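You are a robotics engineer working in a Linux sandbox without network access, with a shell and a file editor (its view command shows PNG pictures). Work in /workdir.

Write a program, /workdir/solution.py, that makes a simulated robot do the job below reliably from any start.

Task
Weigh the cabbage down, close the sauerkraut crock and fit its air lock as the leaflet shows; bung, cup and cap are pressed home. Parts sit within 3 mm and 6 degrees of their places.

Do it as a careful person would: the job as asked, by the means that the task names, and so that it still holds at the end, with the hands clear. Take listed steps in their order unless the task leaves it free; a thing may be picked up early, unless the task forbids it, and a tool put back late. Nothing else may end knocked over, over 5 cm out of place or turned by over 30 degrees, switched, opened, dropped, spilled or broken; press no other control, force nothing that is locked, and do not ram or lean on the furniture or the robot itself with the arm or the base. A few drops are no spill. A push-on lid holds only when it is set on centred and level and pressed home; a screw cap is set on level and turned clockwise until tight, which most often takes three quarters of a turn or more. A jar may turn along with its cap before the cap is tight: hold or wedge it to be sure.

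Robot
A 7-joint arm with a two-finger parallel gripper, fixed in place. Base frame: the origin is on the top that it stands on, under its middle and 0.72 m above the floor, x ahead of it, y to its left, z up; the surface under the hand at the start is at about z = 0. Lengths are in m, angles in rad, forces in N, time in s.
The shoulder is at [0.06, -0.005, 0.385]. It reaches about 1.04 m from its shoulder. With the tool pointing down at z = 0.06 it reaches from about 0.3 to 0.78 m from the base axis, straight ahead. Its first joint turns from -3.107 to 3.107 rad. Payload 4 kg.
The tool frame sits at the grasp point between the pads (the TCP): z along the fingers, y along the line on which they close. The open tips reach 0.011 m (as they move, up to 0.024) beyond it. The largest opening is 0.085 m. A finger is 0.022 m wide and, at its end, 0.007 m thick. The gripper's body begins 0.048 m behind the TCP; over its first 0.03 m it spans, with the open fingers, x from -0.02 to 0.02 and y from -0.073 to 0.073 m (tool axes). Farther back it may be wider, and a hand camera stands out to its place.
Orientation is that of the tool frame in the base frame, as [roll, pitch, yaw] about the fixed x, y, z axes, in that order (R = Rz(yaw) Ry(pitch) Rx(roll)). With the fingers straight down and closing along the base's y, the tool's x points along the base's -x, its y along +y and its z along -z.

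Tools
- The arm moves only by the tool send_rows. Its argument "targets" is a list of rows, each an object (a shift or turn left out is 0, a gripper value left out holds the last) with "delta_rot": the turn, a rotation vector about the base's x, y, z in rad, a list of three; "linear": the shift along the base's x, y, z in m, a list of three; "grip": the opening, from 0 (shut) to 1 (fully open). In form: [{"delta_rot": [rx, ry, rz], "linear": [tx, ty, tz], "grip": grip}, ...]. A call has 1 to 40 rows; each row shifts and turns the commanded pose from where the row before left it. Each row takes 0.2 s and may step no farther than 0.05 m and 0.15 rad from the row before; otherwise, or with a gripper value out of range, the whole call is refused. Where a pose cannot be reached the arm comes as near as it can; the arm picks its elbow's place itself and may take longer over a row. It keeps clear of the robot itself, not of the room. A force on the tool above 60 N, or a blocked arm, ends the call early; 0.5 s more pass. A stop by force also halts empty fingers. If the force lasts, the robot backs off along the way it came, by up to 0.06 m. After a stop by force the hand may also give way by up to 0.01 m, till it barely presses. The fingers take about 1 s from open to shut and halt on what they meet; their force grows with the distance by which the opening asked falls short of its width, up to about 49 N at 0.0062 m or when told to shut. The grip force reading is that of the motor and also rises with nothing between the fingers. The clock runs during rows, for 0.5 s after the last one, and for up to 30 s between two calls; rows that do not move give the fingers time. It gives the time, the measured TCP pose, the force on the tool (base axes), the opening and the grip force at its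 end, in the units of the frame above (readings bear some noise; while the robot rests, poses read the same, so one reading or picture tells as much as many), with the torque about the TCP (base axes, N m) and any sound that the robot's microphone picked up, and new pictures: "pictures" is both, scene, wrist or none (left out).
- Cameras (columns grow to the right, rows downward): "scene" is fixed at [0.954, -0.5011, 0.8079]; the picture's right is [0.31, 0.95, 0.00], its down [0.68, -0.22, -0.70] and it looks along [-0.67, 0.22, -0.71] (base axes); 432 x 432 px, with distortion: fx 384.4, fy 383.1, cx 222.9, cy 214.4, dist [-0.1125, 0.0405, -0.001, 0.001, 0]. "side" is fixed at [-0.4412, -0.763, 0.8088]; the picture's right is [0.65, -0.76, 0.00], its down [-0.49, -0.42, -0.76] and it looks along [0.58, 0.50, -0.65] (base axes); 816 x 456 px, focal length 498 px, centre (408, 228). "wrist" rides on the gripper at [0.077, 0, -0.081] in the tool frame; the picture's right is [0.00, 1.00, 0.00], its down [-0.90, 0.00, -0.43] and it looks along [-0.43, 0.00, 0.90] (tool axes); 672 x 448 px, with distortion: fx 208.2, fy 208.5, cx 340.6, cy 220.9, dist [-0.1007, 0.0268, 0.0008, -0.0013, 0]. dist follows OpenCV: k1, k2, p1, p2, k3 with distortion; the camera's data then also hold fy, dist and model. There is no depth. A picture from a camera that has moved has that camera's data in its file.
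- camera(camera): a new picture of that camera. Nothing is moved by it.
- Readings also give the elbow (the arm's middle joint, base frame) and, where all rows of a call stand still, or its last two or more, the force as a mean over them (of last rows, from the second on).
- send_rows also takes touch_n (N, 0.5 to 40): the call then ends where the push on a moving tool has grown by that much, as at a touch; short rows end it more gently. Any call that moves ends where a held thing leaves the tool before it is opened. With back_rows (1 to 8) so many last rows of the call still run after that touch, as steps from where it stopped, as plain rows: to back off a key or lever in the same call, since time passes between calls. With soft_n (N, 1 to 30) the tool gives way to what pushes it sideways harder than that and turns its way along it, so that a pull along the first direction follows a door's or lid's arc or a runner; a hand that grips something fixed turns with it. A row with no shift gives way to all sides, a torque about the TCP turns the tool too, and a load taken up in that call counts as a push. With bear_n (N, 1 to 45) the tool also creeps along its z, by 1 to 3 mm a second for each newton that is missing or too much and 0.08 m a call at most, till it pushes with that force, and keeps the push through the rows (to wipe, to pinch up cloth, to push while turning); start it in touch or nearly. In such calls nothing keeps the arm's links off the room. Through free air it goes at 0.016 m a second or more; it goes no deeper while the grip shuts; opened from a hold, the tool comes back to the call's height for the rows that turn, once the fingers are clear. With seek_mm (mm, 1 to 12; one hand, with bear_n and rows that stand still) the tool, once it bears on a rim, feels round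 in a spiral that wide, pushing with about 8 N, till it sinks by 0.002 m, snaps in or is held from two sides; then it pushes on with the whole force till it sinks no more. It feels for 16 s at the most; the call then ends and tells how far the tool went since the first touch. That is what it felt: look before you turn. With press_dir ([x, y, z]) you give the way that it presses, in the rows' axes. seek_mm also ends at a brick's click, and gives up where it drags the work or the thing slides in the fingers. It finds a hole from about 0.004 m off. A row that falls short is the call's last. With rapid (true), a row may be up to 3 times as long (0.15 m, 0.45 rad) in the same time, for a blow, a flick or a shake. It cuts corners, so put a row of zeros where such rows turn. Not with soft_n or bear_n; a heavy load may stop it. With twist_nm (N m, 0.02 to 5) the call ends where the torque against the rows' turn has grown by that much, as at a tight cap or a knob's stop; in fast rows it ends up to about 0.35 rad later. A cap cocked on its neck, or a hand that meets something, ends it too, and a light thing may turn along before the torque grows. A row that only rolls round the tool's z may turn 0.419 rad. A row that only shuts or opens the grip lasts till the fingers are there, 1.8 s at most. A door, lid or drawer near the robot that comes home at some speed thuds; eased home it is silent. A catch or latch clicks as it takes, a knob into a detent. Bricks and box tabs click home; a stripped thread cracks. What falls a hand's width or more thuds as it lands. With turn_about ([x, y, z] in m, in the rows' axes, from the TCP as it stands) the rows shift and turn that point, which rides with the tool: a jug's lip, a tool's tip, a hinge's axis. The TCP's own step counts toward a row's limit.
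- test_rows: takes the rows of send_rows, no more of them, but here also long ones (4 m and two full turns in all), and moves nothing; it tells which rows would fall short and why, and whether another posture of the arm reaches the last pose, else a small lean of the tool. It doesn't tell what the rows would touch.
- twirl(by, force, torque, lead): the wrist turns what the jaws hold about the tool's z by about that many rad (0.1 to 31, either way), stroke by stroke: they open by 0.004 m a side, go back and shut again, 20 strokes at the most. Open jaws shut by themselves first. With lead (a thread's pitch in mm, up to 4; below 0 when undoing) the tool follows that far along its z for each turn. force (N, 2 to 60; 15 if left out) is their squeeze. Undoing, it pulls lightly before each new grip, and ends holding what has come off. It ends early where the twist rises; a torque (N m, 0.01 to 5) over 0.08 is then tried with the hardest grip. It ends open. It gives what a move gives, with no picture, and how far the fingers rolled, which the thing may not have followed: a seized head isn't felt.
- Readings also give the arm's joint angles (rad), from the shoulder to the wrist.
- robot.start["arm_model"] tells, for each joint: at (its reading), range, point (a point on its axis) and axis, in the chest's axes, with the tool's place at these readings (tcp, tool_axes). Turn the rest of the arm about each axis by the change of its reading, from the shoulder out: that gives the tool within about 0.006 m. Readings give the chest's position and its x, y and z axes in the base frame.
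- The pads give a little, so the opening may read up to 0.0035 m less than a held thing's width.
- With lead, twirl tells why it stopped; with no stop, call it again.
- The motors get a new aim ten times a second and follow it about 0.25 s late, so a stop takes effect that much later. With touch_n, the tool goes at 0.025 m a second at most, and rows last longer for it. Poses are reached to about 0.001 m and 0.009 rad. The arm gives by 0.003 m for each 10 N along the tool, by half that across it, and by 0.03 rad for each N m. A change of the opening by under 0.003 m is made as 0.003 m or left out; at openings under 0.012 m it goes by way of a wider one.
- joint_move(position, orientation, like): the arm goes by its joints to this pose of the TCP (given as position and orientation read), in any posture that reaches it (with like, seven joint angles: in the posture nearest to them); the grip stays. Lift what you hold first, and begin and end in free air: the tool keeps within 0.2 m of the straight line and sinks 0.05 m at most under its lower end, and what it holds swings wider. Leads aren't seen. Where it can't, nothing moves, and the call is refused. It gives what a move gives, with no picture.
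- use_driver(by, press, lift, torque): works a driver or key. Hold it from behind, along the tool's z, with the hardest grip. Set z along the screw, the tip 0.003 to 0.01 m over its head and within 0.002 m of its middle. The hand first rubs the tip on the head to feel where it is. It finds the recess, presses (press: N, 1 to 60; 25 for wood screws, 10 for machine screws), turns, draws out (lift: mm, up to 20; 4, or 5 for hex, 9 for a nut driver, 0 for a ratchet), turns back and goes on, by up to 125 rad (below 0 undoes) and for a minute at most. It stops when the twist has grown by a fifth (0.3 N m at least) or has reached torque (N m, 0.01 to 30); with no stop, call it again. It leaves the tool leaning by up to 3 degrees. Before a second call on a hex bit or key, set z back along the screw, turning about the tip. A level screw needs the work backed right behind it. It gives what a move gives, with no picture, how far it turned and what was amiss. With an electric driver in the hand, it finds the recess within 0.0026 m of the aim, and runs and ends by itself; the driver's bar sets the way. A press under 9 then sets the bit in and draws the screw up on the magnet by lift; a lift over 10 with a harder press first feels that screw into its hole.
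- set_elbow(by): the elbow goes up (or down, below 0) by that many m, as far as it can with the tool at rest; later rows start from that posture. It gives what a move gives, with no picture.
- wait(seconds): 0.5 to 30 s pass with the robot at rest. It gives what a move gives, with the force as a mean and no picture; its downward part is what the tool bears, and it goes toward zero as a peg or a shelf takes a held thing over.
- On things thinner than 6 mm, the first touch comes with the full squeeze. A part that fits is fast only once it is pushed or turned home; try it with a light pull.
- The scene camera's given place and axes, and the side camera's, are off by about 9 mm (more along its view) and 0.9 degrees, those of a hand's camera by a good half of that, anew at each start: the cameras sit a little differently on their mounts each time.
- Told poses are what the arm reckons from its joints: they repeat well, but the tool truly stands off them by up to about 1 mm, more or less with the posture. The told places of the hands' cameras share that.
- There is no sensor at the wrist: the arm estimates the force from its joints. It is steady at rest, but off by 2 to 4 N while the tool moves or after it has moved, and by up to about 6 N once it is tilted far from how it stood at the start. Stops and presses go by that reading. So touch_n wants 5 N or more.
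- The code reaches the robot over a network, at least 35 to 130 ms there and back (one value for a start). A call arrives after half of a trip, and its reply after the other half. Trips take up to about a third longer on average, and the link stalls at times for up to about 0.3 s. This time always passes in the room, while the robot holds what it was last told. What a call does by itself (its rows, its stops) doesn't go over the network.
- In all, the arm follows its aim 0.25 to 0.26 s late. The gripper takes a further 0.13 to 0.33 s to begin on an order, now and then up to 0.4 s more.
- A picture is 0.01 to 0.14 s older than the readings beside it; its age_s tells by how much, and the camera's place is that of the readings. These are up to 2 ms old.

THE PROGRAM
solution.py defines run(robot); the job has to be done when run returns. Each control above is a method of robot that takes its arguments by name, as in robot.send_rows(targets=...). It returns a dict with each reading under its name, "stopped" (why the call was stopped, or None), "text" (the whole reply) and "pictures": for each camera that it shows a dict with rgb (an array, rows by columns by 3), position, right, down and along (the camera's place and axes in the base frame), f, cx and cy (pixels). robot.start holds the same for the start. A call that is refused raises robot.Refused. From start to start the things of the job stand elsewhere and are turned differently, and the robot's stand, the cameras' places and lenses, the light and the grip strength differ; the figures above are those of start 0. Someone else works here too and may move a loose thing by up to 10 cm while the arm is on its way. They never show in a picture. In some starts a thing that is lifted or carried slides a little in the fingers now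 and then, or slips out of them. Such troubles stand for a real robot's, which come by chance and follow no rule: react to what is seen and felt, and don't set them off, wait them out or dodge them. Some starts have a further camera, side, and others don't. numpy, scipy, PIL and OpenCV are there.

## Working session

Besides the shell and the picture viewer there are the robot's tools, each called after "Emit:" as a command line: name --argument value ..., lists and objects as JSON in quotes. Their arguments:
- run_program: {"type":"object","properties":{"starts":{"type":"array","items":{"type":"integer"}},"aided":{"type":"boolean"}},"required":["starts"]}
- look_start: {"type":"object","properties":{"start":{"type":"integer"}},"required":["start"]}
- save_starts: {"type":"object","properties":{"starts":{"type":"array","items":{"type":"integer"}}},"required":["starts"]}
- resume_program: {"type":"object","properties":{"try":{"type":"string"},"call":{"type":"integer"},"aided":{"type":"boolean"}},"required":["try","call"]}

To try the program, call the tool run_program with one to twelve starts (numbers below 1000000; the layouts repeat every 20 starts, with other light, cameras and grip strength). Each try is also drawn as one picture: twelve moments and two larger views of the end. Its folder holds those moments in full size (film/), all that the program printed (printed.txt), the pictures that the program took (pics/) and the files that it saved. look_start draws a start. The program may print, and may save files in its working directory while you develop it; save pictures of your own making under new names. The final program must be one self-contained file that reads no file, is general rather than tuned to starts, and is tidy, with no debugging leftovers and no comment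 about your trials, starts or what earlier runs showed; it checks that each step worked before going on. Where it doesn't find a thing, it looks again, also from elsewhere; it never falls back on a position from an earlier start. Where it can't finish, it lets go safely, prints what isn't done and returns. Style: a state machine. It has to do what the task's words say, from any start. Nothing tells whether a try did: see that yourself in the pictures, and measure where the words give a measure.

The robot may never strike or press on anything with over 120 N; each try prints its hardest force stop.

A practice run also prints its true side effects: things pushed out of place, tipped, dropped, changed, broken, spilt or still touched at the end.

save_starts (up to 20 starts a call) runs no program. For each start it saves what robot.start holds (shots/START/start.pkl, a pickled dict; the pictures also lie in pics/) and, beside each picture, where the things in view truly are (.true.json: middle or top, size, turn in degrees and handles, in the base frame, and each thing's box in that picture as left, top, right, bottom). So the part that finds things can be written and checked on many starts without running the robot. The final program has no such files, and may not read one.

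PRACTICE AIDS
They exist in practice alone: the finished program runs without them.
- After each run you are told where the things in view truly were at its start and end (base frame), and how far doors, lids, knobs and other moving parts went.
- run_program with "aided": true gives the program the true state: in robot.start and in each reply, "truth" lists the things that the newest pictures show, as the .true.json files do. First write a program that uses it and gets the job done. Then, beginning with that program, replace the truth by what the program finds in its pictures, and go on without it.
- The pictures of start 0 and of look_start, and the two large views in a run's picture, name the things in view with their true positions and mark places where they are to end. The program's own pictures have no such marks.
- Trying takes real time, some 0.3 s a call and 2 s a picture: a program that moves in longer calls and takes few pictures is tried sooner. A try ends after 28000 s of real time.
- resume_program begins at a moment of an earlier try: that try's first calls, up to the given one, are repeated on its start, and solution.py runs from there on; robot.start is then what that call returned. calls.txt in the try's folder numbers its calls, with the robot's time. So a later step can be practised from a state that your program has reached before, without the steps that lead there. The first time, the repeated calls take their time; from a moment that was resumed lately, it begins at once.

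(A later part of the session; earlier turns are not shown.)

Emit:
run_program --starts '[223,110,227,228,229,230,231,232,233,234,235,236]'

```text
start 223: the program ran to its end; ended at 622 s after 293 calls; force stops 0; side effects: none; picture: runs/018_start223/film.png
truly, at the start (base frame, m): sauerkraut crock middle [0.158, -0.217, 0.09], turned 0.0 degrees; pressing disc middle [0.01, -0.397, 0.035], turned 64.0 degrees; half weight middle [0.195, -0.432, 0.031], turned -76.0 degrees; half weight middle [-0.164, -0.447, 0.031], turned 10.0 degrees; rubber gasket middle [0.376, -0.223, 0.017], turned -67.0 degrees; crock lid middle [-0.189, -0.26, 0.036], turned 0.0 degrees; air lock bell middle [0.414, -0.361, 0.03], turned -115.0 degrees; rubber bung middle [0.341, -0.407, 0.025], turned -15.0 degrees; air lock cup middle [0.477, -0.434, 0.03], turned -33.0 degrees; air lock cap middle [0.529, -0.335, 0.022], turned -30.0 degrees; crock board middle [0.158, -0.292, 0.017], turned 0.0 degrees
truly, at the end (base frame, m): sauerkraut crock middle [0.159, -0.218, 0.09], turned 0.0 degrees; pressing disc middle [0.159, -0.218, 0.133], turned 94.0 degrees; half weight middle [0.159, -0.188, 0.137], turned 0.0 degrees; half weight middle [0.157, -0.247, 0.137], turned 180.0 degrees; rubber gasket middle [0.158, -0.218, 0.167], turned -128.0 degrees; crock lid middle [0.158, -0.218, 0.187], turned 74.0 degrees; air lock bell middle [0.157, -0.218, 0.252], turned -132.0 degrees; rubber bung middle [0.158, -0.218, 0.21], turned -16.0 degrees; air lock cup middle [0.158, -0.218, 0.235], turned -76.0 degrees; air lock cap middle [0.158, -0.218, 0.266], turned -60.0 degrees; crock board middle [0.158, -0.292, 0.017], turned 0.0 degrees
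truly, parts that move: microwave power dial turns from 0 (shut) to 180 (open) degrees: 180 at the start, 180 to 180 on the way, 180 at the end; microwave timer dial turns from 0 (shut) to 300 (open) degrees: 0 at the start, 0 to 0 on the way, 0 at the end; radio volume knob turns from 0 (shut) to 270 (open) degrees: 0 at the start, 0 to 0 on the way, 0 at the end; radio tuning knob turns from 0 (shut) to 270 (open) degrees: 0 at the start, 0 to 0 on the way, 0 at the end
The crock is closed and its air lock is fitted.

start 110: the program ran to its end; ended at 618 s after 313 calls; force stops 0; side effects: none; picture: runs/018_start110/film.png
truly, at the start (base frame, m): sauerkraut crock middle [0.147, -0.222, 0.09], turned 0.0 degrees; pressing disc middle [0.038, -0.434, 0.035], turned 75.0 degrees; half weight middle [0.175, -0.401, 0.031], turned 97.0 degrees; half weight middle [-0.191, -0.454, 0.031], turned 167.0 degrees; rubber gasket middle [0.351, -0.284, 0.017], turned 0.0 degrees; crock lid middle [-0.2, -0.264, 0.036], turned 0.0 degrees; air lock bell middle [0.407, -0.459, 0.03], turned 166.0 degrees; rubber bung middle [0.322, -0.149, 0.025], turned 112.0 degrees; air lock cup middle [0.451, -0.402, 0.03], turned -145.0 degrees; air lock cap middle [0.542, -0.339, 0.022], turned 1.0 degrees; crock board middle [0.146, -0.297, 0.017], turned 0.0 degrees
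truly, at the end (base frame, m): sauerkraut crock middle [0.147, -0.222, 0.09], turned 0.0 degrees; pressing disc middle [0.147, -0.221, 0.133], turned 90.0 degrees; half weight middle [0.147, -0.191, 0.137], turned 0.0 degrees; half weight middle [0.147, -0.251, 0.137], turned 180.0 degrees; rubber gasket middle [0.147, -0.222, 0.167], turned -46.0 degrees; crock lid middle [0.146, -0.222, 0.187], turned 60.0 degrees; air lock bell middle [0.146, -0.222, 0.252], turned 151.0 degrees; rubber bung middle [0.146, -0.222, 0.21], turned 68.0 degrees; air lock cup middle [0.146, -0.222, 0.235], turned 104.0 degrees; air lock cap middle [0.146, -0.222, 0.266], turned -44.0 degrees; crock board middle [0.146, -0.297, 0.017], turned 0.0 degrees
truly, parts that move: microwave power dial turns from 0 (shut) to 180 (open) degrees: 180 at the start, 180 to 180 on the way, 180 at the end; microwave timer dial turns from 0 (shut) to 300 (open) degrees: 0 at the start, 0 to 0 on the way, 0 at the end; radio volume knob turns from 0 (shut) to 270 (open) degrees: 0 at the start, 0 to 0 on the way, 0 at the end; radio tuning knob turns from 0 (shut) to 270 (open) degrees: 0 at the start, 0 to 0 on the way, 0 at the end
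inspect: the half weight is off its place
The crock is closed and its air lock is fitted.

start 227: the program ran to its end; ended at 647 s after 314 calls; force stops 0; side effects: none; picture: runs/018_start227/film.png
truly, at the start (base frame, m): sauerkraut crock middle [0.153, -0.215, 0.09], turned -1.0 degrees; pressing disc middle [-0.033, -0.267, 0.035], turned -1.0 degrees; half weight middle [0.01, -0.44, 0.031], turned 111.0 degrees; half weight middle [-0.229, -0.421, 0.031], turned 139.0 degrees; rubber gasket middle [0.373, -0.238, 0.017], turned 19.0 degrees; crock lid middle [-0.195, -0.255, 0.036], turned -1.0 degrees; air lock bell middle [0.109, -0.431, 0.03], turned -31.0 degrees; rubber bung middle [0.608, -0.261, 0.013], turned -49.0 degrees; air lock cup middle [0.464, -0.441, 0.03], turned 73.0 degrees; air lock cap middle [0.283, -0.413, 0.022], turned -107.0 degrees; crock board middle [0.152, -0.29, 0.017], turned -1.0 degrees
truly, at the end (base frame, m): sauerkraut crock middle [0.153, -0.216, 0.09], turned -1.0 degrees; pressing disc middle [0.153, -0.215, 0.133], turned 44.0 degrees; half weight middle [0.154, -0.187, 0.137], turned -1.0 degrees; half weight middle [0.153, -0.244, 0.137], turned 180.0 degrees; rubber gasket middle [0.153, -0.215, 0.167], turned -26.0 degrees; crock lid middle [0.152, -0.216, 0.187], turned 73.0 degrees; air lock bell middle [0.152, -0.215, 0.252], turned -4.0 degrees; rubber bung middle [0.152, -0.216, 0.21], turned 97.0 degrees; air lock cup middle [0.152, -0.216, 0.235], turned -76.0 degrees; air lock cap middle [0.152, -0.216, 0.266], turned -107.0 degrees; crock leaflet middle [0.41, 0.021, 0.133], turned 1.0 degrees; crock board middle [0.152, -0.291, 0.017], turned -1.0 degrees
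truly, parts that move: microwave power dial turns from 0 (shut) to 180 (open) degrees: 180 at the start, 180 to 180 on the way, 180 at the end; microwave timer dial turns from 0 (shut) to 300 (open) degrees: 0 at the start, 0 to 0 on the way, 0 at the end; radio volume knob turns from 0 (shut) to 270 (open) degrees: 0 at the start, 0 to 0 on the way, 0 at the end; radio tuning knob turns from 0 (shut) to 270 (open) degrees: 0 at the start, 0 to 0 on the way, 0 at the end
The crock is closed and its air lock is fitted.

start 228: the program ran to its end; ended at 626 s after 294 calls; force stops 0; side effects: none; picture: runs/018_start228/film.png
truly, at the start (base frame, m): sauerkraut crock middle [0.155, -0.213, 0.09], turned 0.0 degrees; pressing disc middle [0.151, -0.397, 0.035], turned 116.0 degrees; half weight middle [0.002, -0.324, 0.031], turned 94.0 degrees; half weight middle [-0.223, -0.407, 0.031], turned 2.0 degrees; rubber gasket middle [0.36, -0.273, 0.017], turned 0.0 degrees; crock lid middle [-0.192, -0.259, 0.036], turned 0.0 degrees; air lock bell middle [0.568, -0.282, 0.03], turned -34.0 degrees; rubber bung middle [0.381, -0.419, 0.025], turned -146.0 degrees; air lock cup middle [0.66, -0.363, 0.018], turned -2.0 degrees; air lock cap middle [0.347, -0.147, 0.022], turned 175.0 degrees; crock board middle [0.155, -0.288, 0.017], turned 0.0 degrees
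truly, at the end (base frame, m): sauerkraut crock middle [0.155, -0.213, 0.09], turned 0.0 degrees; pressing disc middle [0.155, -0.214, 0.133], turned 131.0 degrees; half weight middle [0.155, -0.185, 0.137], turned 0.0 degrees; half weight middle [0.154, -0.242, 0.137], turned 180.0 degrees; rubber gasket middle [0.154, -0.213, 0.167], turned -29.0 degrees; crock lid middle [0.153, -0.213, 0.187], turned 90.0 degrees; air lock bell middle [0.154, -0.213, 0.252], turned -65.0 degrees; rubber bung middle [0.153, -0.213, 0.21], turned -145.0 degrees; air lock cup middle [0.153, -0.213, 0.235], turned 177.0 degrees; air lock cap middle [0.153, -0.213, 0.266], turned 146.0 degrees; crock board middle [0.155, -0.288, 0.017], turned 0.0 degrees; crock leaflet middle [0.422, 0.043, 0.133], turned -16.0 degrees
truly, parts that move: microwave power dial turns from 0 (shut) to 180 (open) degrees: 180 at the start, 180 to 180 on the way, 180 at the end; microwave timer dial turns from 0 (shut) to 300 (open) degrees: 0 at the start, 0 to 0 on the way, 0 at the end; radio volume knob turns from 0 (shut) to 270 (open) degrees: 0 at the start, 0 to 0 on the way, 0 at the end; radio tuning knob turns from 0 (shut) to 270 (open) degrees: 0 at the start, 0 to 0 on the way, 0 at the end
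The crock is closed and its air lock is fitted.

start 229: the program ran to its end; ended at 572 s after 282 calls; force stops 0; side effects: none; picture: runs/018_start229/film.png
truly, at the start (base frame, m): sauerkraut crock middle [0.141, -0.221, 0.09], turned 0.0 degrees; pressing disc middle [-0.044, -0.277, 0.035], turned 0.0 degrees; half weight middle [0.171, -0.356, 0.031], turned -175.0 degrees; half weight middle [-0.11, -0.416, 0.031], turned 132.0 degrees; rubber gasket middle [0.363, -0.243, 0.017], turned -94.0 degrees; crock lid middle [-0.206, -0.268, 0.036], turned 0.0 degrees; air lock bell middle [0.569, -0.281, 0.03], turned -54.0 degrees; rubber bung middle [0.348, -0.389, 0.025], turned -146.0 degrees; air lock cup middle [0.422, -0.446, 0.03], turned -104.0 degrees; air lock cap middle [0.253, -0.431, 0.022], turned -3.0 degrees; crock leaflet middle [0.404, 0.043, 0.133], turned 7.0 degrees
truly, at the end (base frame, m): sauerkraut crock middle [0.141, -0.221, 0.09], turned 0.0 degrees; pressing disc middle [0.141, -0.221, 0.133], turned 31.0 degrees; half weight middle [0.142, -0.251, 0.137], turned 180.0 degrees; half weight middle [0.14, -0.192, 0.137], turned 0.0 degrees; rubber gasket middle [0.141, -0.221, 0.167], turned -152.0 degrees; crock lid middle [0.141, -0.221, 0.187], turned 61.0 degrees; air lock bell middle [0.141, -0.221, 0.252], turned -99.0 degrees; rubber bung middle [0.141, -0.221, 0.21], turned -160.0 degrees; air lock cup middle [0.141, -0.221, 0.235], turned 117.0 degrees; air lock cap middle [0.141, -0.221, 0.266], turned -16.0 degrees; crock board middle [0.142, -0.296, 0.017], turned 0.0 degrees; crock leaflet middle [0.404, 0.043, 0.133], turned 7.0 degrees
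truly, parts that move: microwave power dial turns from 0 (shut) to 180 (open) degrees: 180 at the start, 180 to 180 on the way, 180 at the end; microwave timer dial turns from 0 (shut) to 300 (open) degrees: 0 at the start, 0 to 0 on the way, 0 at the end; radio volume knob turns from 0 (shut) to 270 (open) degrees: 0 at the start, 0 to 0 on the way, 0 at the end
The crock is closed and its air lock is fitted.

start 230: the program ran to its end; ended at 691 s after 336 calls; force stops 0; side effects: none; picture: runs/018_start230/film.png
truly, at the start (base frame, m): sauerkraut crock middle [0.147, -0.222, 0.09], turned 0.0 degrees; pressing disc middle [0.038, -0.434, 0.035], turned 75.0 degrees; half weight middle [0.175, -0.401, 0.031], turned 97.0 degrees; half weight middle [-0.19, -0.454, 0.031], turned 167.0 degrees; rubber gasket middle [0.352, -0.283, 0.017], turned 0.0 degrees; crock lid middle [-0.2, -0.265, 0.036], turned 0.0 degrees; air lock bell middle [0.407, -0.459, 0.03], turned 166.0 degrees; rubber bung middle [0.322, -0.149, 0.025], turned 112.0 degrees; air lock cup middle [0.451, -0.402, 0.03], turned -145.0 degrees; air lock cap middle [0.542, -0.339, 0.022], turned 1.0 degrees
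truly, at the end (base frame, m): sauerkraut crock middle [0.147, -0.222, 0.09], turned -1.0 degrees; pressing disc middle [0.147, -0.222, 0.133], turned 89.0 degrees; half weight middle [0.147, -0.193, 0.137], turned 0.0 degrees; half weight middle [0.146, -0.251, 0.137], turned 180.0 degrees; rubber gasket middle [0.148, -0.222, 0.167], turned -37.0 degrees; crock lid middle [0.148, -0.222, 0.187], turned 75.0 degrees; air lock bell middle [0.149, -0.222, 0.252], turned 151.0 degrees; rubber bung middle [0.148, -0.222, 0.21], turned 86.0 degrees; air lock cup middle [0.148, -0.222, 0.235], turned 120.0 degrees; air lock cap middle [0.148, -0.222, 0.266], turned -45.0 degrees; crock board middle [0.146, -0.297, 0.017], turned 0.0 degrees
truly, parts that move: microwave power dial turns from 0 (shut) to 180 (open) degrees: 180 at the start, 180 to 180 on the way, 180 at the end; microwave timer dial turns from 0 (shut) to 300 (open) degrees: 0 at the start, 0 to 0 on the way, 0 at the end; radio volume knob turns from 0 (shut) to 270 (open) degrees: 0 at the start, 0 to 0 on the way, 0 at the end; radio tuning knob turns from 0 (shut) to 270 (open) degrees: 0 at the start, 0 to 0 on the way, 0 at the end
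The crock is closed and its air lock is fitted.

start 231: the program ran to its end; ended at 736 s after 361 calls; force stops 0; side effects: none; picture: runs/018_start231/film.png
truly, at the start (base frame, m): sauerkraut crock middle [0.151, -0.235, 0.09], turned 0.0 degrees; pressing disc middle [-0.034, -0.289, 0.035], turned 0.0 degrees; half weight middle [0.111, -0.392, 0.031], turned 123.0 degrees; half weight middle [-0.049, -0.436, 0.031], turned -76.0 degrees; rubber gasket middle [0.356, -0.296, 0.017], turned 0.0 degrees; crock lid middle [-0.196, -0.278, 0.036], turned 0.0 degrees; air lock bell middle [0.618, -0.314, 0.012], turned 88.0 degrees; rubber bung middle [0.529, -0.446, 0.025], turned 28.0 degrees; air lock cup middle [0.31, -0.162, 0.03], turned -40.0 degrees; air lock cap middle [0.36, -0.455, 0.022], turned 140.0 degrees; crock leaflet middle [0.409, 0.071, 0.133], turned 12.0 degrees
truly, at the end (base frame, m): sauerkraut crock middle [0.151, -0.235, 0.09], turned 0.0 degrees; pressing disc middle [0.151, -0.235, 0.133], turned 30.0 degrees; half weight middle [0.152, -0.207, 0.137], turned 0.0 degrees; half weight middle [0.152, -0.265, 0.137], turned 180.0 degrees; rubber gasket middle [0.152, -0.235, 0.167], turned -29.0 degrees; crock lid middle [0.152, -0.235, 0.187], turned 59.0 degrees; air lock bell middle [0.152, -0.235, 0.252], turned 68.0 degrees; rubber bung middle [0.152, -0.235, 0.21], turned -8.0 degrees; air lock cup middle [0.152, -0.235, 0.235], turned 119.0 degrees; air lock cap middle [0.152, -0.235, 0.266], turned 124.0 degrees; crock board middle [0.151, -0.31, 0.017], turned 0.0 degrees
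truly, parts that move: microwave power dial turns from 0 (shut) to 180 (open) degrees: 180 at the start, 180 to 180 on the way, 180 at the end; microwave timer dial turns from 0 (shut) to 300 (open) degrees: 0 at the start, 0 to 0 on the way, 0 at the end; radio tuning knob turns from 0 (shut) to 270 (open) degrees: 0 at the start, 0 to 0 on the way, 0 at the end; radio volume knob turns from 0 (shut) to 270 (open) degrees: 0 at the start, 0 to 0 on the way, 0 at the end
The crock is closed and its air lock is fitted.

start 232: the program ran to its end; ended at 609 s after 305 calls; force stops 0; side effects: none; picture: runs/018_start232/film.png
truly, at the start (base frame, m): sauerkraut crock middle [0.167, -0.22, 0.09], turned -1.0 degrees; pressing disc middle [-0.019, -0.271, 0.035], turned -1.0 degrees; half weight middle [-0.001, -0.452, 0.031], turned 124.0 degrees; half weight middle [-0.238, -0.412, 0.031], turned 153.0 degrees; rubber gasket middle [0.371, -0.283, 0.017], turned -1.0 degrees; crock lid middle [-0.18, -0.259, 0.036], turned -1.0 degrees; air lock bell middle [0.572, -0.432, 0.03], turned 16.0 degrees; rubber bung middle [0.155, -0.385, 0.025], turned 17.0 degrees; air lock cup middle [0.363, -0.179, 0.03], turned 103.0 degrees; air lock cap middle [0.559, -0.309, 0.022], turned 69.0 degrees; crock leaflet middle [0.426, 0.0, 0.133], turned -1.0 degrees; radio tuning knob middle [0.259, 0.253, 0.226], turned to 0.0 degrees (shut 0.0, open 270.0); radio volume knob middle [0.212, 0.253, 0.226], turned to 0.0 degrees (shut 0.0, open 270.0)
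truly, at the end (base frame, m): sauerkraut crock middle [0.168, -0.22, 0.09], turned -1.0 degrees; pressing disc middle [0.168, -0.22, 0.133], turned 43.0 degrees; half weight middle [0.169, -0.192, 0.137], turned -1.0 degrees; half weight middle [0.167, -0.248, 0.137], turned 179.0 degrees; rubber gasket middle [0.168, -0.22, 0.167], turned -15.0 degrees; crock lid middle [0.168, -0.221, 0.187], turned 72.0 degrees; air lock bell middle [0.169, -0.22, 0.252], turned -15.0 degrees; rubber bung middle [0.168, -0.221, 0.21], turned 31.0 degrees; air lock cup middle [0.168, -0.221, 0.235], turned -76.0 degrees; air lock cap middle [0.168, -0.221, 0.266], turned 38.0 degrees; crock leaflet middle [0.426, 0.0, 0.133], turned -1.0 degrees; crock board middle [0.166, -0.295, 0.017], turned -1.0 degrees
truly, parts that move: radio tuning knob turns from 0 (shut) to 270 (open) degrees: 0 at the start, 0 to 0 on the way, 0 at the end; radio volume knob turns from 0 (shut) to 270 (open) degrees: 0 at the start, 0 to 0 on the way, 0 at the end; microwave power dial turns from 0 (shut) to 180 (open) degrees: 180 at the start, 180 to 180 on the way, 180 at the end; microwave timer dial turns from 0 (shut) to 300 (open) degrees: 0 at the start, 0 to 0 on the way, 0 at the end
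The crock is closed and its air lock is fitted.

start 233: the program ran to its end; ended at 601 s after 297 calls; force stops 0; side effects: none; picture: runs/018_start233/film.png
truly, at the start (base frame, m): sauerkraut crock middle [0.137, -0.226, 0.09], turned 1.0 degrees; pressing disc middle [0.157, -0.419, 0.035], turned -107.0 degrees; half weight middle [0.005, -0.452, 0.031], turned 139.0 degrees; half weight middle [-0.148, -0.434, 0.031], turned 27.0 degrees; rubber gasket middle [0.353, -0.255, 0.017], turned -20.0 degrees; crock lid middle [-0.21, -0.276, 0.036], turned 1.0 degrees; air lock bell middle [0.533, -0.441, 0.03], turned 27.0 degrees; rubber bung middle [-0.029, -0.301, 0.025], turned 159.0 degrees; air lock cup middle [0.366, -0.445, 0.03], turned -56.0 degrees; air lock cap middle [0.56, -0.269, 0.022], turned -64.0 degrees; crock board middle [0.138, -0.301, 0.017], turned 1.0 degrees
truly, at the end (base frame, m): sauerkraut crock middle [0.137, -0.226, 0.09], turned 1.0 degrees; pressing disc middle [0.137, -0.226, 0.133], turned -106.0 degrees; half weight middle [0.137, -0.254, 0.137], turned -180.0 degrees; half weight middle [0.137, -0.196, 0.137], turned 0.0 degrees; rubber gasket middle [0.136, -0.226, 0.167], turned -78.0 degrees; crock lid middle [0.137, -0.226, 0.187], turned 62.0 degrees; air lock bell middle [0.137, -0.227, 0.252], turned -1.0 degrees; rubber bung middle [0.137, -0.226, 0.21], turned -170.0 degrees; air lock cup middle [0.137, -0.226, 0.235], turned 120.0 degrees; air lock cap middle [0.137, -0.226, 0.266], turned 174.0 degrees; crock board middle [0.138, -0.301, 0.017], turned 1.0 degrees
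truly, parts that move: microwave timer dial turns from 0 (shut) to 300 (open) degrees: 0 at the start, 0 to 0 on the way, 0 at the end; microwave power dial turns from 0 (shut) to 180 (open) degrees: 180 at the start, 180 to 180 on the way, 180 at the end
carry: the air lock cap slipped out of the fingers
The crock is closed and its air lock is fitted.

start 234: the program ran to its end; ended at 600 s after 299 calls; force stops 0; side effects: none; picture: runs/018_start234/film.png
truly, at the start (base frame, m): sauerkraut crock middle [0.175, -0.226, 0.09], turned 1.0 degrees; pressing disc middle [-0.009, -0.285, 0.035], turned 1.0 degrees; half weight middle [0.044, -0.444, 0.031], turned 117.0 degrees; half weight middle [-0.19, -0.43, 0.031], turned 41.0 degrees; rubber gasket middle [0.363, -0.205, 0.017], turned -174.0 degrees; crock lid middle [-0.171, -0.278, 0.036], turned 1.0 degrees; air lock bell middle [0.137, -0.421, 0.03], turned -5.0 degrees; rubber bung middle [0.357, -0.444, 0.025], turned 134.0 degrees; air lock cup middle [0.239, -0.417, 0.03], turned 95.0 degrees; air lock cap middle [0.481, -0.356, 0.022], turned -20.0 degrees; crock leaflet middle [0.408, 0.022, 0.133], turned 6.0 degrees
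truly, at the end (base frame, m): sauerkraut crock middle [0.175, -0.226, 0.09], turned 1.0 degrees; pressing disc middle [0.175, -0.227, 0.133], turned 17.0 degrees; half weight middle [0.176, -0.256, 0.137], turned -179.0 degrees; half weight middle [0.176, -0.198, 0.137], turned 1.0 degrees; rubber gasket middle [0.175, -0.226, 0.167], turned 114.0 degrees; crock lid middle [0.175, -0.227, 0.187], turned 77.0 degrees; air lock bell middle [0.175, -0.226, 0.252], turned 12.0 degrees; rubber bung middle [0.175, -0.227, 0.21], turned 137.0 degrees; air lock cup middle [0.175, -0.227, 0.235], turned -74.0 degrees; air lock cap middle [0.175, -0.227, 0.266], turned -34.0 degrees; crock board middle [0.177, -0.301, 0.017], turned 1.0 degrees; crock leaflet middle [0.408, 0.022, 0.133], turned 6.0 degrees
truly, parts that move: microwave timer dial turns from 0 (shut) to 300 (open) degrees: 0 at the start, 0 to 0 on the way, 0 at the end; microwave power dial turns from 0 (shut) to 180 (open) degrees: 180 at the start, 180 to 180 on the way, 180 at the end
grasp: the pressing disc is no longer between the fingers
The crock is closed and its air lock is fitted.

start 235: the program ran to its end; ended at 586 s after 287 calls; force stops 0; side effects: none; picture: runs/018_start235/film.png
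truly, at the start (base frame, m): sauerkraut crock middle [0.141, -0.232, 0.09], turned 1.0 degrees; pressing disc middle [-0.043, -0.29, 0.035], turned 1.0 degrees; half weight middle [0.039, -0.44, 0.031], turned 151.0 degrees; half weight middle [-0.152, -0.45, 0.031], turned -7.0 degrees; rubber gasket middle [0.331, -0.172, 0.017], turned -93.0 degrees; crock lid middle [-0.205, -0.283, 0.036], turned 1.0 degrees; air lock bell middle [0.444, -0.275, 0.03], turned 12.0 degrees; rubber bung middle [0.553, -0.282, 0.025], turned -93.0 degrees; air lock cup middle [0.203, -0.415, 0.03], turned 116.0 degrees; air lock cap middle [0.142, -0.397, 0.022], turned 92.0 degrees; crock board middle [0.142, -0.307, 0.017], turned 1.0 degrees
truly, at the end (base frame, m): sauerkraut crock middle [0.141, -0.232, 0.09], turned 1.0 degrees; pressing disc middle [0.141, -0.233, 0.133], turned 29.0 degrees; half weight middle [0.143, -0.262, 0.137], turned -178.0 degrees; half weight middle [0.14, -0.204, 0.137], turned 1.0 degrees; rubber gasket middle [0.141, -0.233, 0.167], turned -48.0 degrees; crock lid middle [0.14, -0.233, 0.187], turned 62.0 degrees; air lock bell middle [0.14, -0.233, 0.252], turned -45.0 degrees; rubber bung middle [0.14, -0.233, 0.21], turned -141.0 degrees; air lock cup middle [0.14, -0.233, 0.235], turned 127.0 degrees; air lock cap middle [0.14, -0.233, 0.266], turned 95.0 degrees; crock board middle [0.142, -0.307, 0.017], turned 1.0 degrees
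truly, parts that move: microwave power dial turns from 0 (shut) to 180 (open) degrees: 180 at the start, 180 to 180 on the way, 180 at the end; microwave timer dial turns from 0 (shut) to 300 (open) degrees: 0 at the start, 0 to 0 on the way, 0 at the end
The crock is closed and its air lock is fitted.

start 236: the program ran to its end; ended at 608 s after 304 calls; force stops 0; side effects: none; picture: runs/018_start236/film.png
truly, at the start (base frame, m): sauerkraut crock middle [0.141, -0.218, 0.09], turned -1.0 degrees; pressing disc middle [-0.045, -0.269, 0.035], turned -1.0 degrees; half weight middle [0.024, -0.413, 0.031], turned 42.0 degrees; half weight middle [-0.232, -0.41, 0.031], turned -15.0 degrees; rubber gasket middle [0.361, -0.245, 0.017], turned -149.0 degrees; crock lid middle [-0.207, -0.255, 0.036], turned -1.0 degrees; air lock bell middle [0.403, -0.385, 0.03], turned -105.0 degrees; rubber bung middle [0.236, -0.415, 0.025], turned 3.0 degrees; air lock cup middle [0.435, -0.458, 0.03], turned 98.0 degrees; air lock cap middle [0.562, -0.378, 0.022], turned -42.0 degrees; crock board middle [0.139, -0.293, 0.017], turned -1.0 degrees
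truly, at the end (base frame, m): sauerkraut crock middle [0.141, -0.218, 0.09], turned -1.0 degrees; pressing disc middle [0.141, -0.218, 0.133], turned 28.0 degrees; half weight middle [0.142, -0.189, 0.137], turned 0.0 degrees; half weight middle [0.141, -0.246, 0.137], turned 179.0 degrees; rubber gasket middle [0.141, -0.219, 0.167], turned 162.0 degrees; crock lid middle [0.142, -0.218, 0.187], turned 57.0 degrees; air lock bell middle [0.143, -0.218, 0.252], turned -134.0 degrees; rubber bung middle [0.142, -0.218, 0.21], turned -9.0 degrees; air lock cup middle [0.142, -0.218, 0.235], turned 124.0 degrees; air lock cap middle [0.142, -0.218, 0.266], turned -89.0 degrees; crock board middle [0.139, -0.293, 0.017], turned -1.0 degrees
truly, parts that move: microwave power dial turns from 0 (shut) to 180 (open) degrees: 180 at the start, 180 to 180 on the way, 180 at the end; microwave timer dial turns from 0 (shut) to 300 (open) degrees: 0 at the start, 0 to 0 on the way, 0 at the end; radio volume knob turns from 0 (shut) to 270 (open) degrees: 0 at the start, 0 to 0 on the way, 0 at the end
The crock is closed and its air lock is fitted.
```

```bash
cd /workdir && for d in runs/018_*; do echo $d $(grep '^==' $d/log.txt | awk '{print substr($2,1,3)}' | sort | uniq -c | tr -s ' \n' ' ') leant $(grep -c leant $d/log.txt) refused $(grep -c REFUSED $d/log.txt) reach $(grep -c 'out of reach' $d/log.txt); done; grep -h 'heard' runs/018_*/log.txt | grep -o "'heard': '[^']*'" | sort | uniq -c; grep -A1 -E 'inspected' runs/018_start228/log.txt | cut -c1-200;  grep -E '^==|located|plan cost' runs/018_start230/log.txt | sed -n '/cup/,$p' | head -40
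```

```text
runs/018_start110 10 CAR 10 GRA 20 INS 1 LEA 9 LOC 3 PRE 1 SUR leant 0 refused 0 reach 0
runs/018_start223 9 CAR 9 GRA 18 INS 1 LEA 9 LOC 2 PRE 2 SUR leant 0 refused 0 reach 0
runs/018_start227 10 CAR 10 GRA 18 INS 1 LEA 10 LOC 3 PRE 1 SET 1 SUR leant 0 refused 0 reach 0
runs/018_start228 9 CAR 9 GRA 18 INS 1 LEA 10 LOC 3 PRE 1 SUR leant 0 refused 0 reach 0
runs/018_start229 9 CAR 9 GRA 18 INS 1 LEA 9 LOC 3 PRE 1 SUR leant 0 refused 0 reach 0
runs/018_start230 10 CAR 1 CEN 10 GRA 19 INS 1 LEA 10 LOC 3 PRE 1 SET 1 SUR leant 0 refused 0 reach 0
runs/018_start231 12 CAR 12 GRA 18 INS 1 LEA 12 LOC 2 PRE 3 SET 1 SUR leant 0 refused 0 reach 0
runs/018_start232 9 CAR 9 GRA 18 INS 1 LEA 9 LOC 3 PRE 1 SUR leant 0 refused 0 reach 0
runs/018_start233 10 CAR 10 GRA 18 INS 1 LEA 11 LOC 2 PRE 1 REC 1 SUR leant 0 refused 0 reach 0
runs/018_start234 9 CAR 10 GRA 18 INS 1 LEA 11 LOC 2 PRE 1 REC 1 SUR leant 0 refused 0 reach 0
runs/018_start235 9 CAR 9 GRA 18 INS 1 LEA 9 LOC 3 PRE 1 SUR leant 0 refused 0 reach 0
runs/018_start236 9 CAR 1 CEN 9 GRA 19 INS 1 LEA 10 LOC 3 PRE 1 SUR leant 0 refused 0 reach 0
     36 'heard': 'snap'
 inspected disc [ 154.4 -213.8  133. ] T1.0 y-59.7 s0.78 e540 
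  base crock [ 154.4 -213.    89.6] T0.0 y0.2 s0.86 e5163 | 
--
 inspected weight [ 154.3 -184.6  135.6] T1.3 y0.2 s0.80 e715 
  base crock [ 154.3 -213.    89.6] T0.0 y0.3 s0.86 e5163 | 
--
 inspected weight [ 154.2 -241.4  136.3] T2.7 y-179.9 s0.76 e596 
  base crock [ 154.3 -212.8   89.6] T0.0 y0.2 s0.86 e5163 | 
--
 inspected gasket [ 153.1 -212.2  167. ] T0.4 y-179.8 s0.79 e1770 
  base crock [ 154.3 -212.8   89.6] T0.0 y0.2 s0.86 e5163 | 
--
 inspected lid [ 153.7 -212.   187.2] T0.0 y-179.8 s0.82 e1319 
  base crock [ 154.2 -212.6   89.6] T0.0 y-0.1 s0.86 e5163 | lid [ 153.7 -212.   187.2] T0.0 y-179.8 s0.00 e0
--
 inspected bung [ 153.9 -212.6  210. ] T0.0 y179.9 s0.00 e0 
  base crock [ 154.2 -212.9   89.6] T0.0 y-0.1 s0.86 e5163 | lid [ 153.9 -212.6  187. ] T0.0 y-179.8 s0.00 e0
--
 inspected cup [ 153.1 -212.7  235. ] T0.0 y-179.9 s0.00 e0 
  base crock [ 154.2 -213.3   89.6] T0.0 y0.1 s0.86 e5163 | lid [ 153.1 -212.7  187. ] T0.0 y-179.8 s0.00 e0
--
 inspected bell [ 153.9 -213.1  253.1] T0.9 y-179.9 s0.82 e200 
  base crock [ 154.1 -213.4   89.6] T0.0 y0.1 s0.86 e5163 | lid [ 153.1 -212.7  187.1] T0.0 y-179.8 s0.00 e0
--
 inspected cap [ 153.  -212.7  265.8] T0.0 y-179.7 s0.00 e0 
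  base crock [ 154.  -213.4   89.6] T0.0 y0.3 s0.86 e5163 | lid [ 153.  -212.7  186.8] T0.0 y-179.8 s0.00 e0
== LOCATE air lock cup
 located cup [ 450.8 -401.2   29.3] T86.4 y33.1 s0.78 e560
== GRASP air lock cup
 plan cost 0.06 final False hold 90 lean at goal 4
== CARRY air lock cup
== SET_DOWN air lock cup
== LOCATE air lock cup
 located cup [ 379.4 -340.5   29.8] T86.5 y-41.6 s0.81 e633
== GRASP air lock cup
 plan cost 0.69 final True hold 80 lean at goal 80
== CARRY air lock cup
== INSERT air lock cup
== PRESS air lock cup
== INSPECT air lock cup
== CENTRE air lock cup
== INSPECT air lock cup
== LOCATE air lock bell
 located bell [ 407.  -458.7   29.4] T0.0 y0.0 s0.92 e332
== GRASP air lock bell
 plan cost 0.02 final True hold 8 lean at goal 8
== CARRY air lock bell
== INSERT air lock bell
== INSPECT air lock bell
== LOCATE air lock cap
 located cap [ 542.  -338.7   21.7] T0.0 y0.0 s0.86 e408
== GRASP air lock cap
 plan cost 0.02 final True hold 8 lean at goal 8
== CARRY air lock cap
== INSERT air lock cap
== PRESS air lock cap
== INSPECT air lock cap
== LEAVE air lock cap
```

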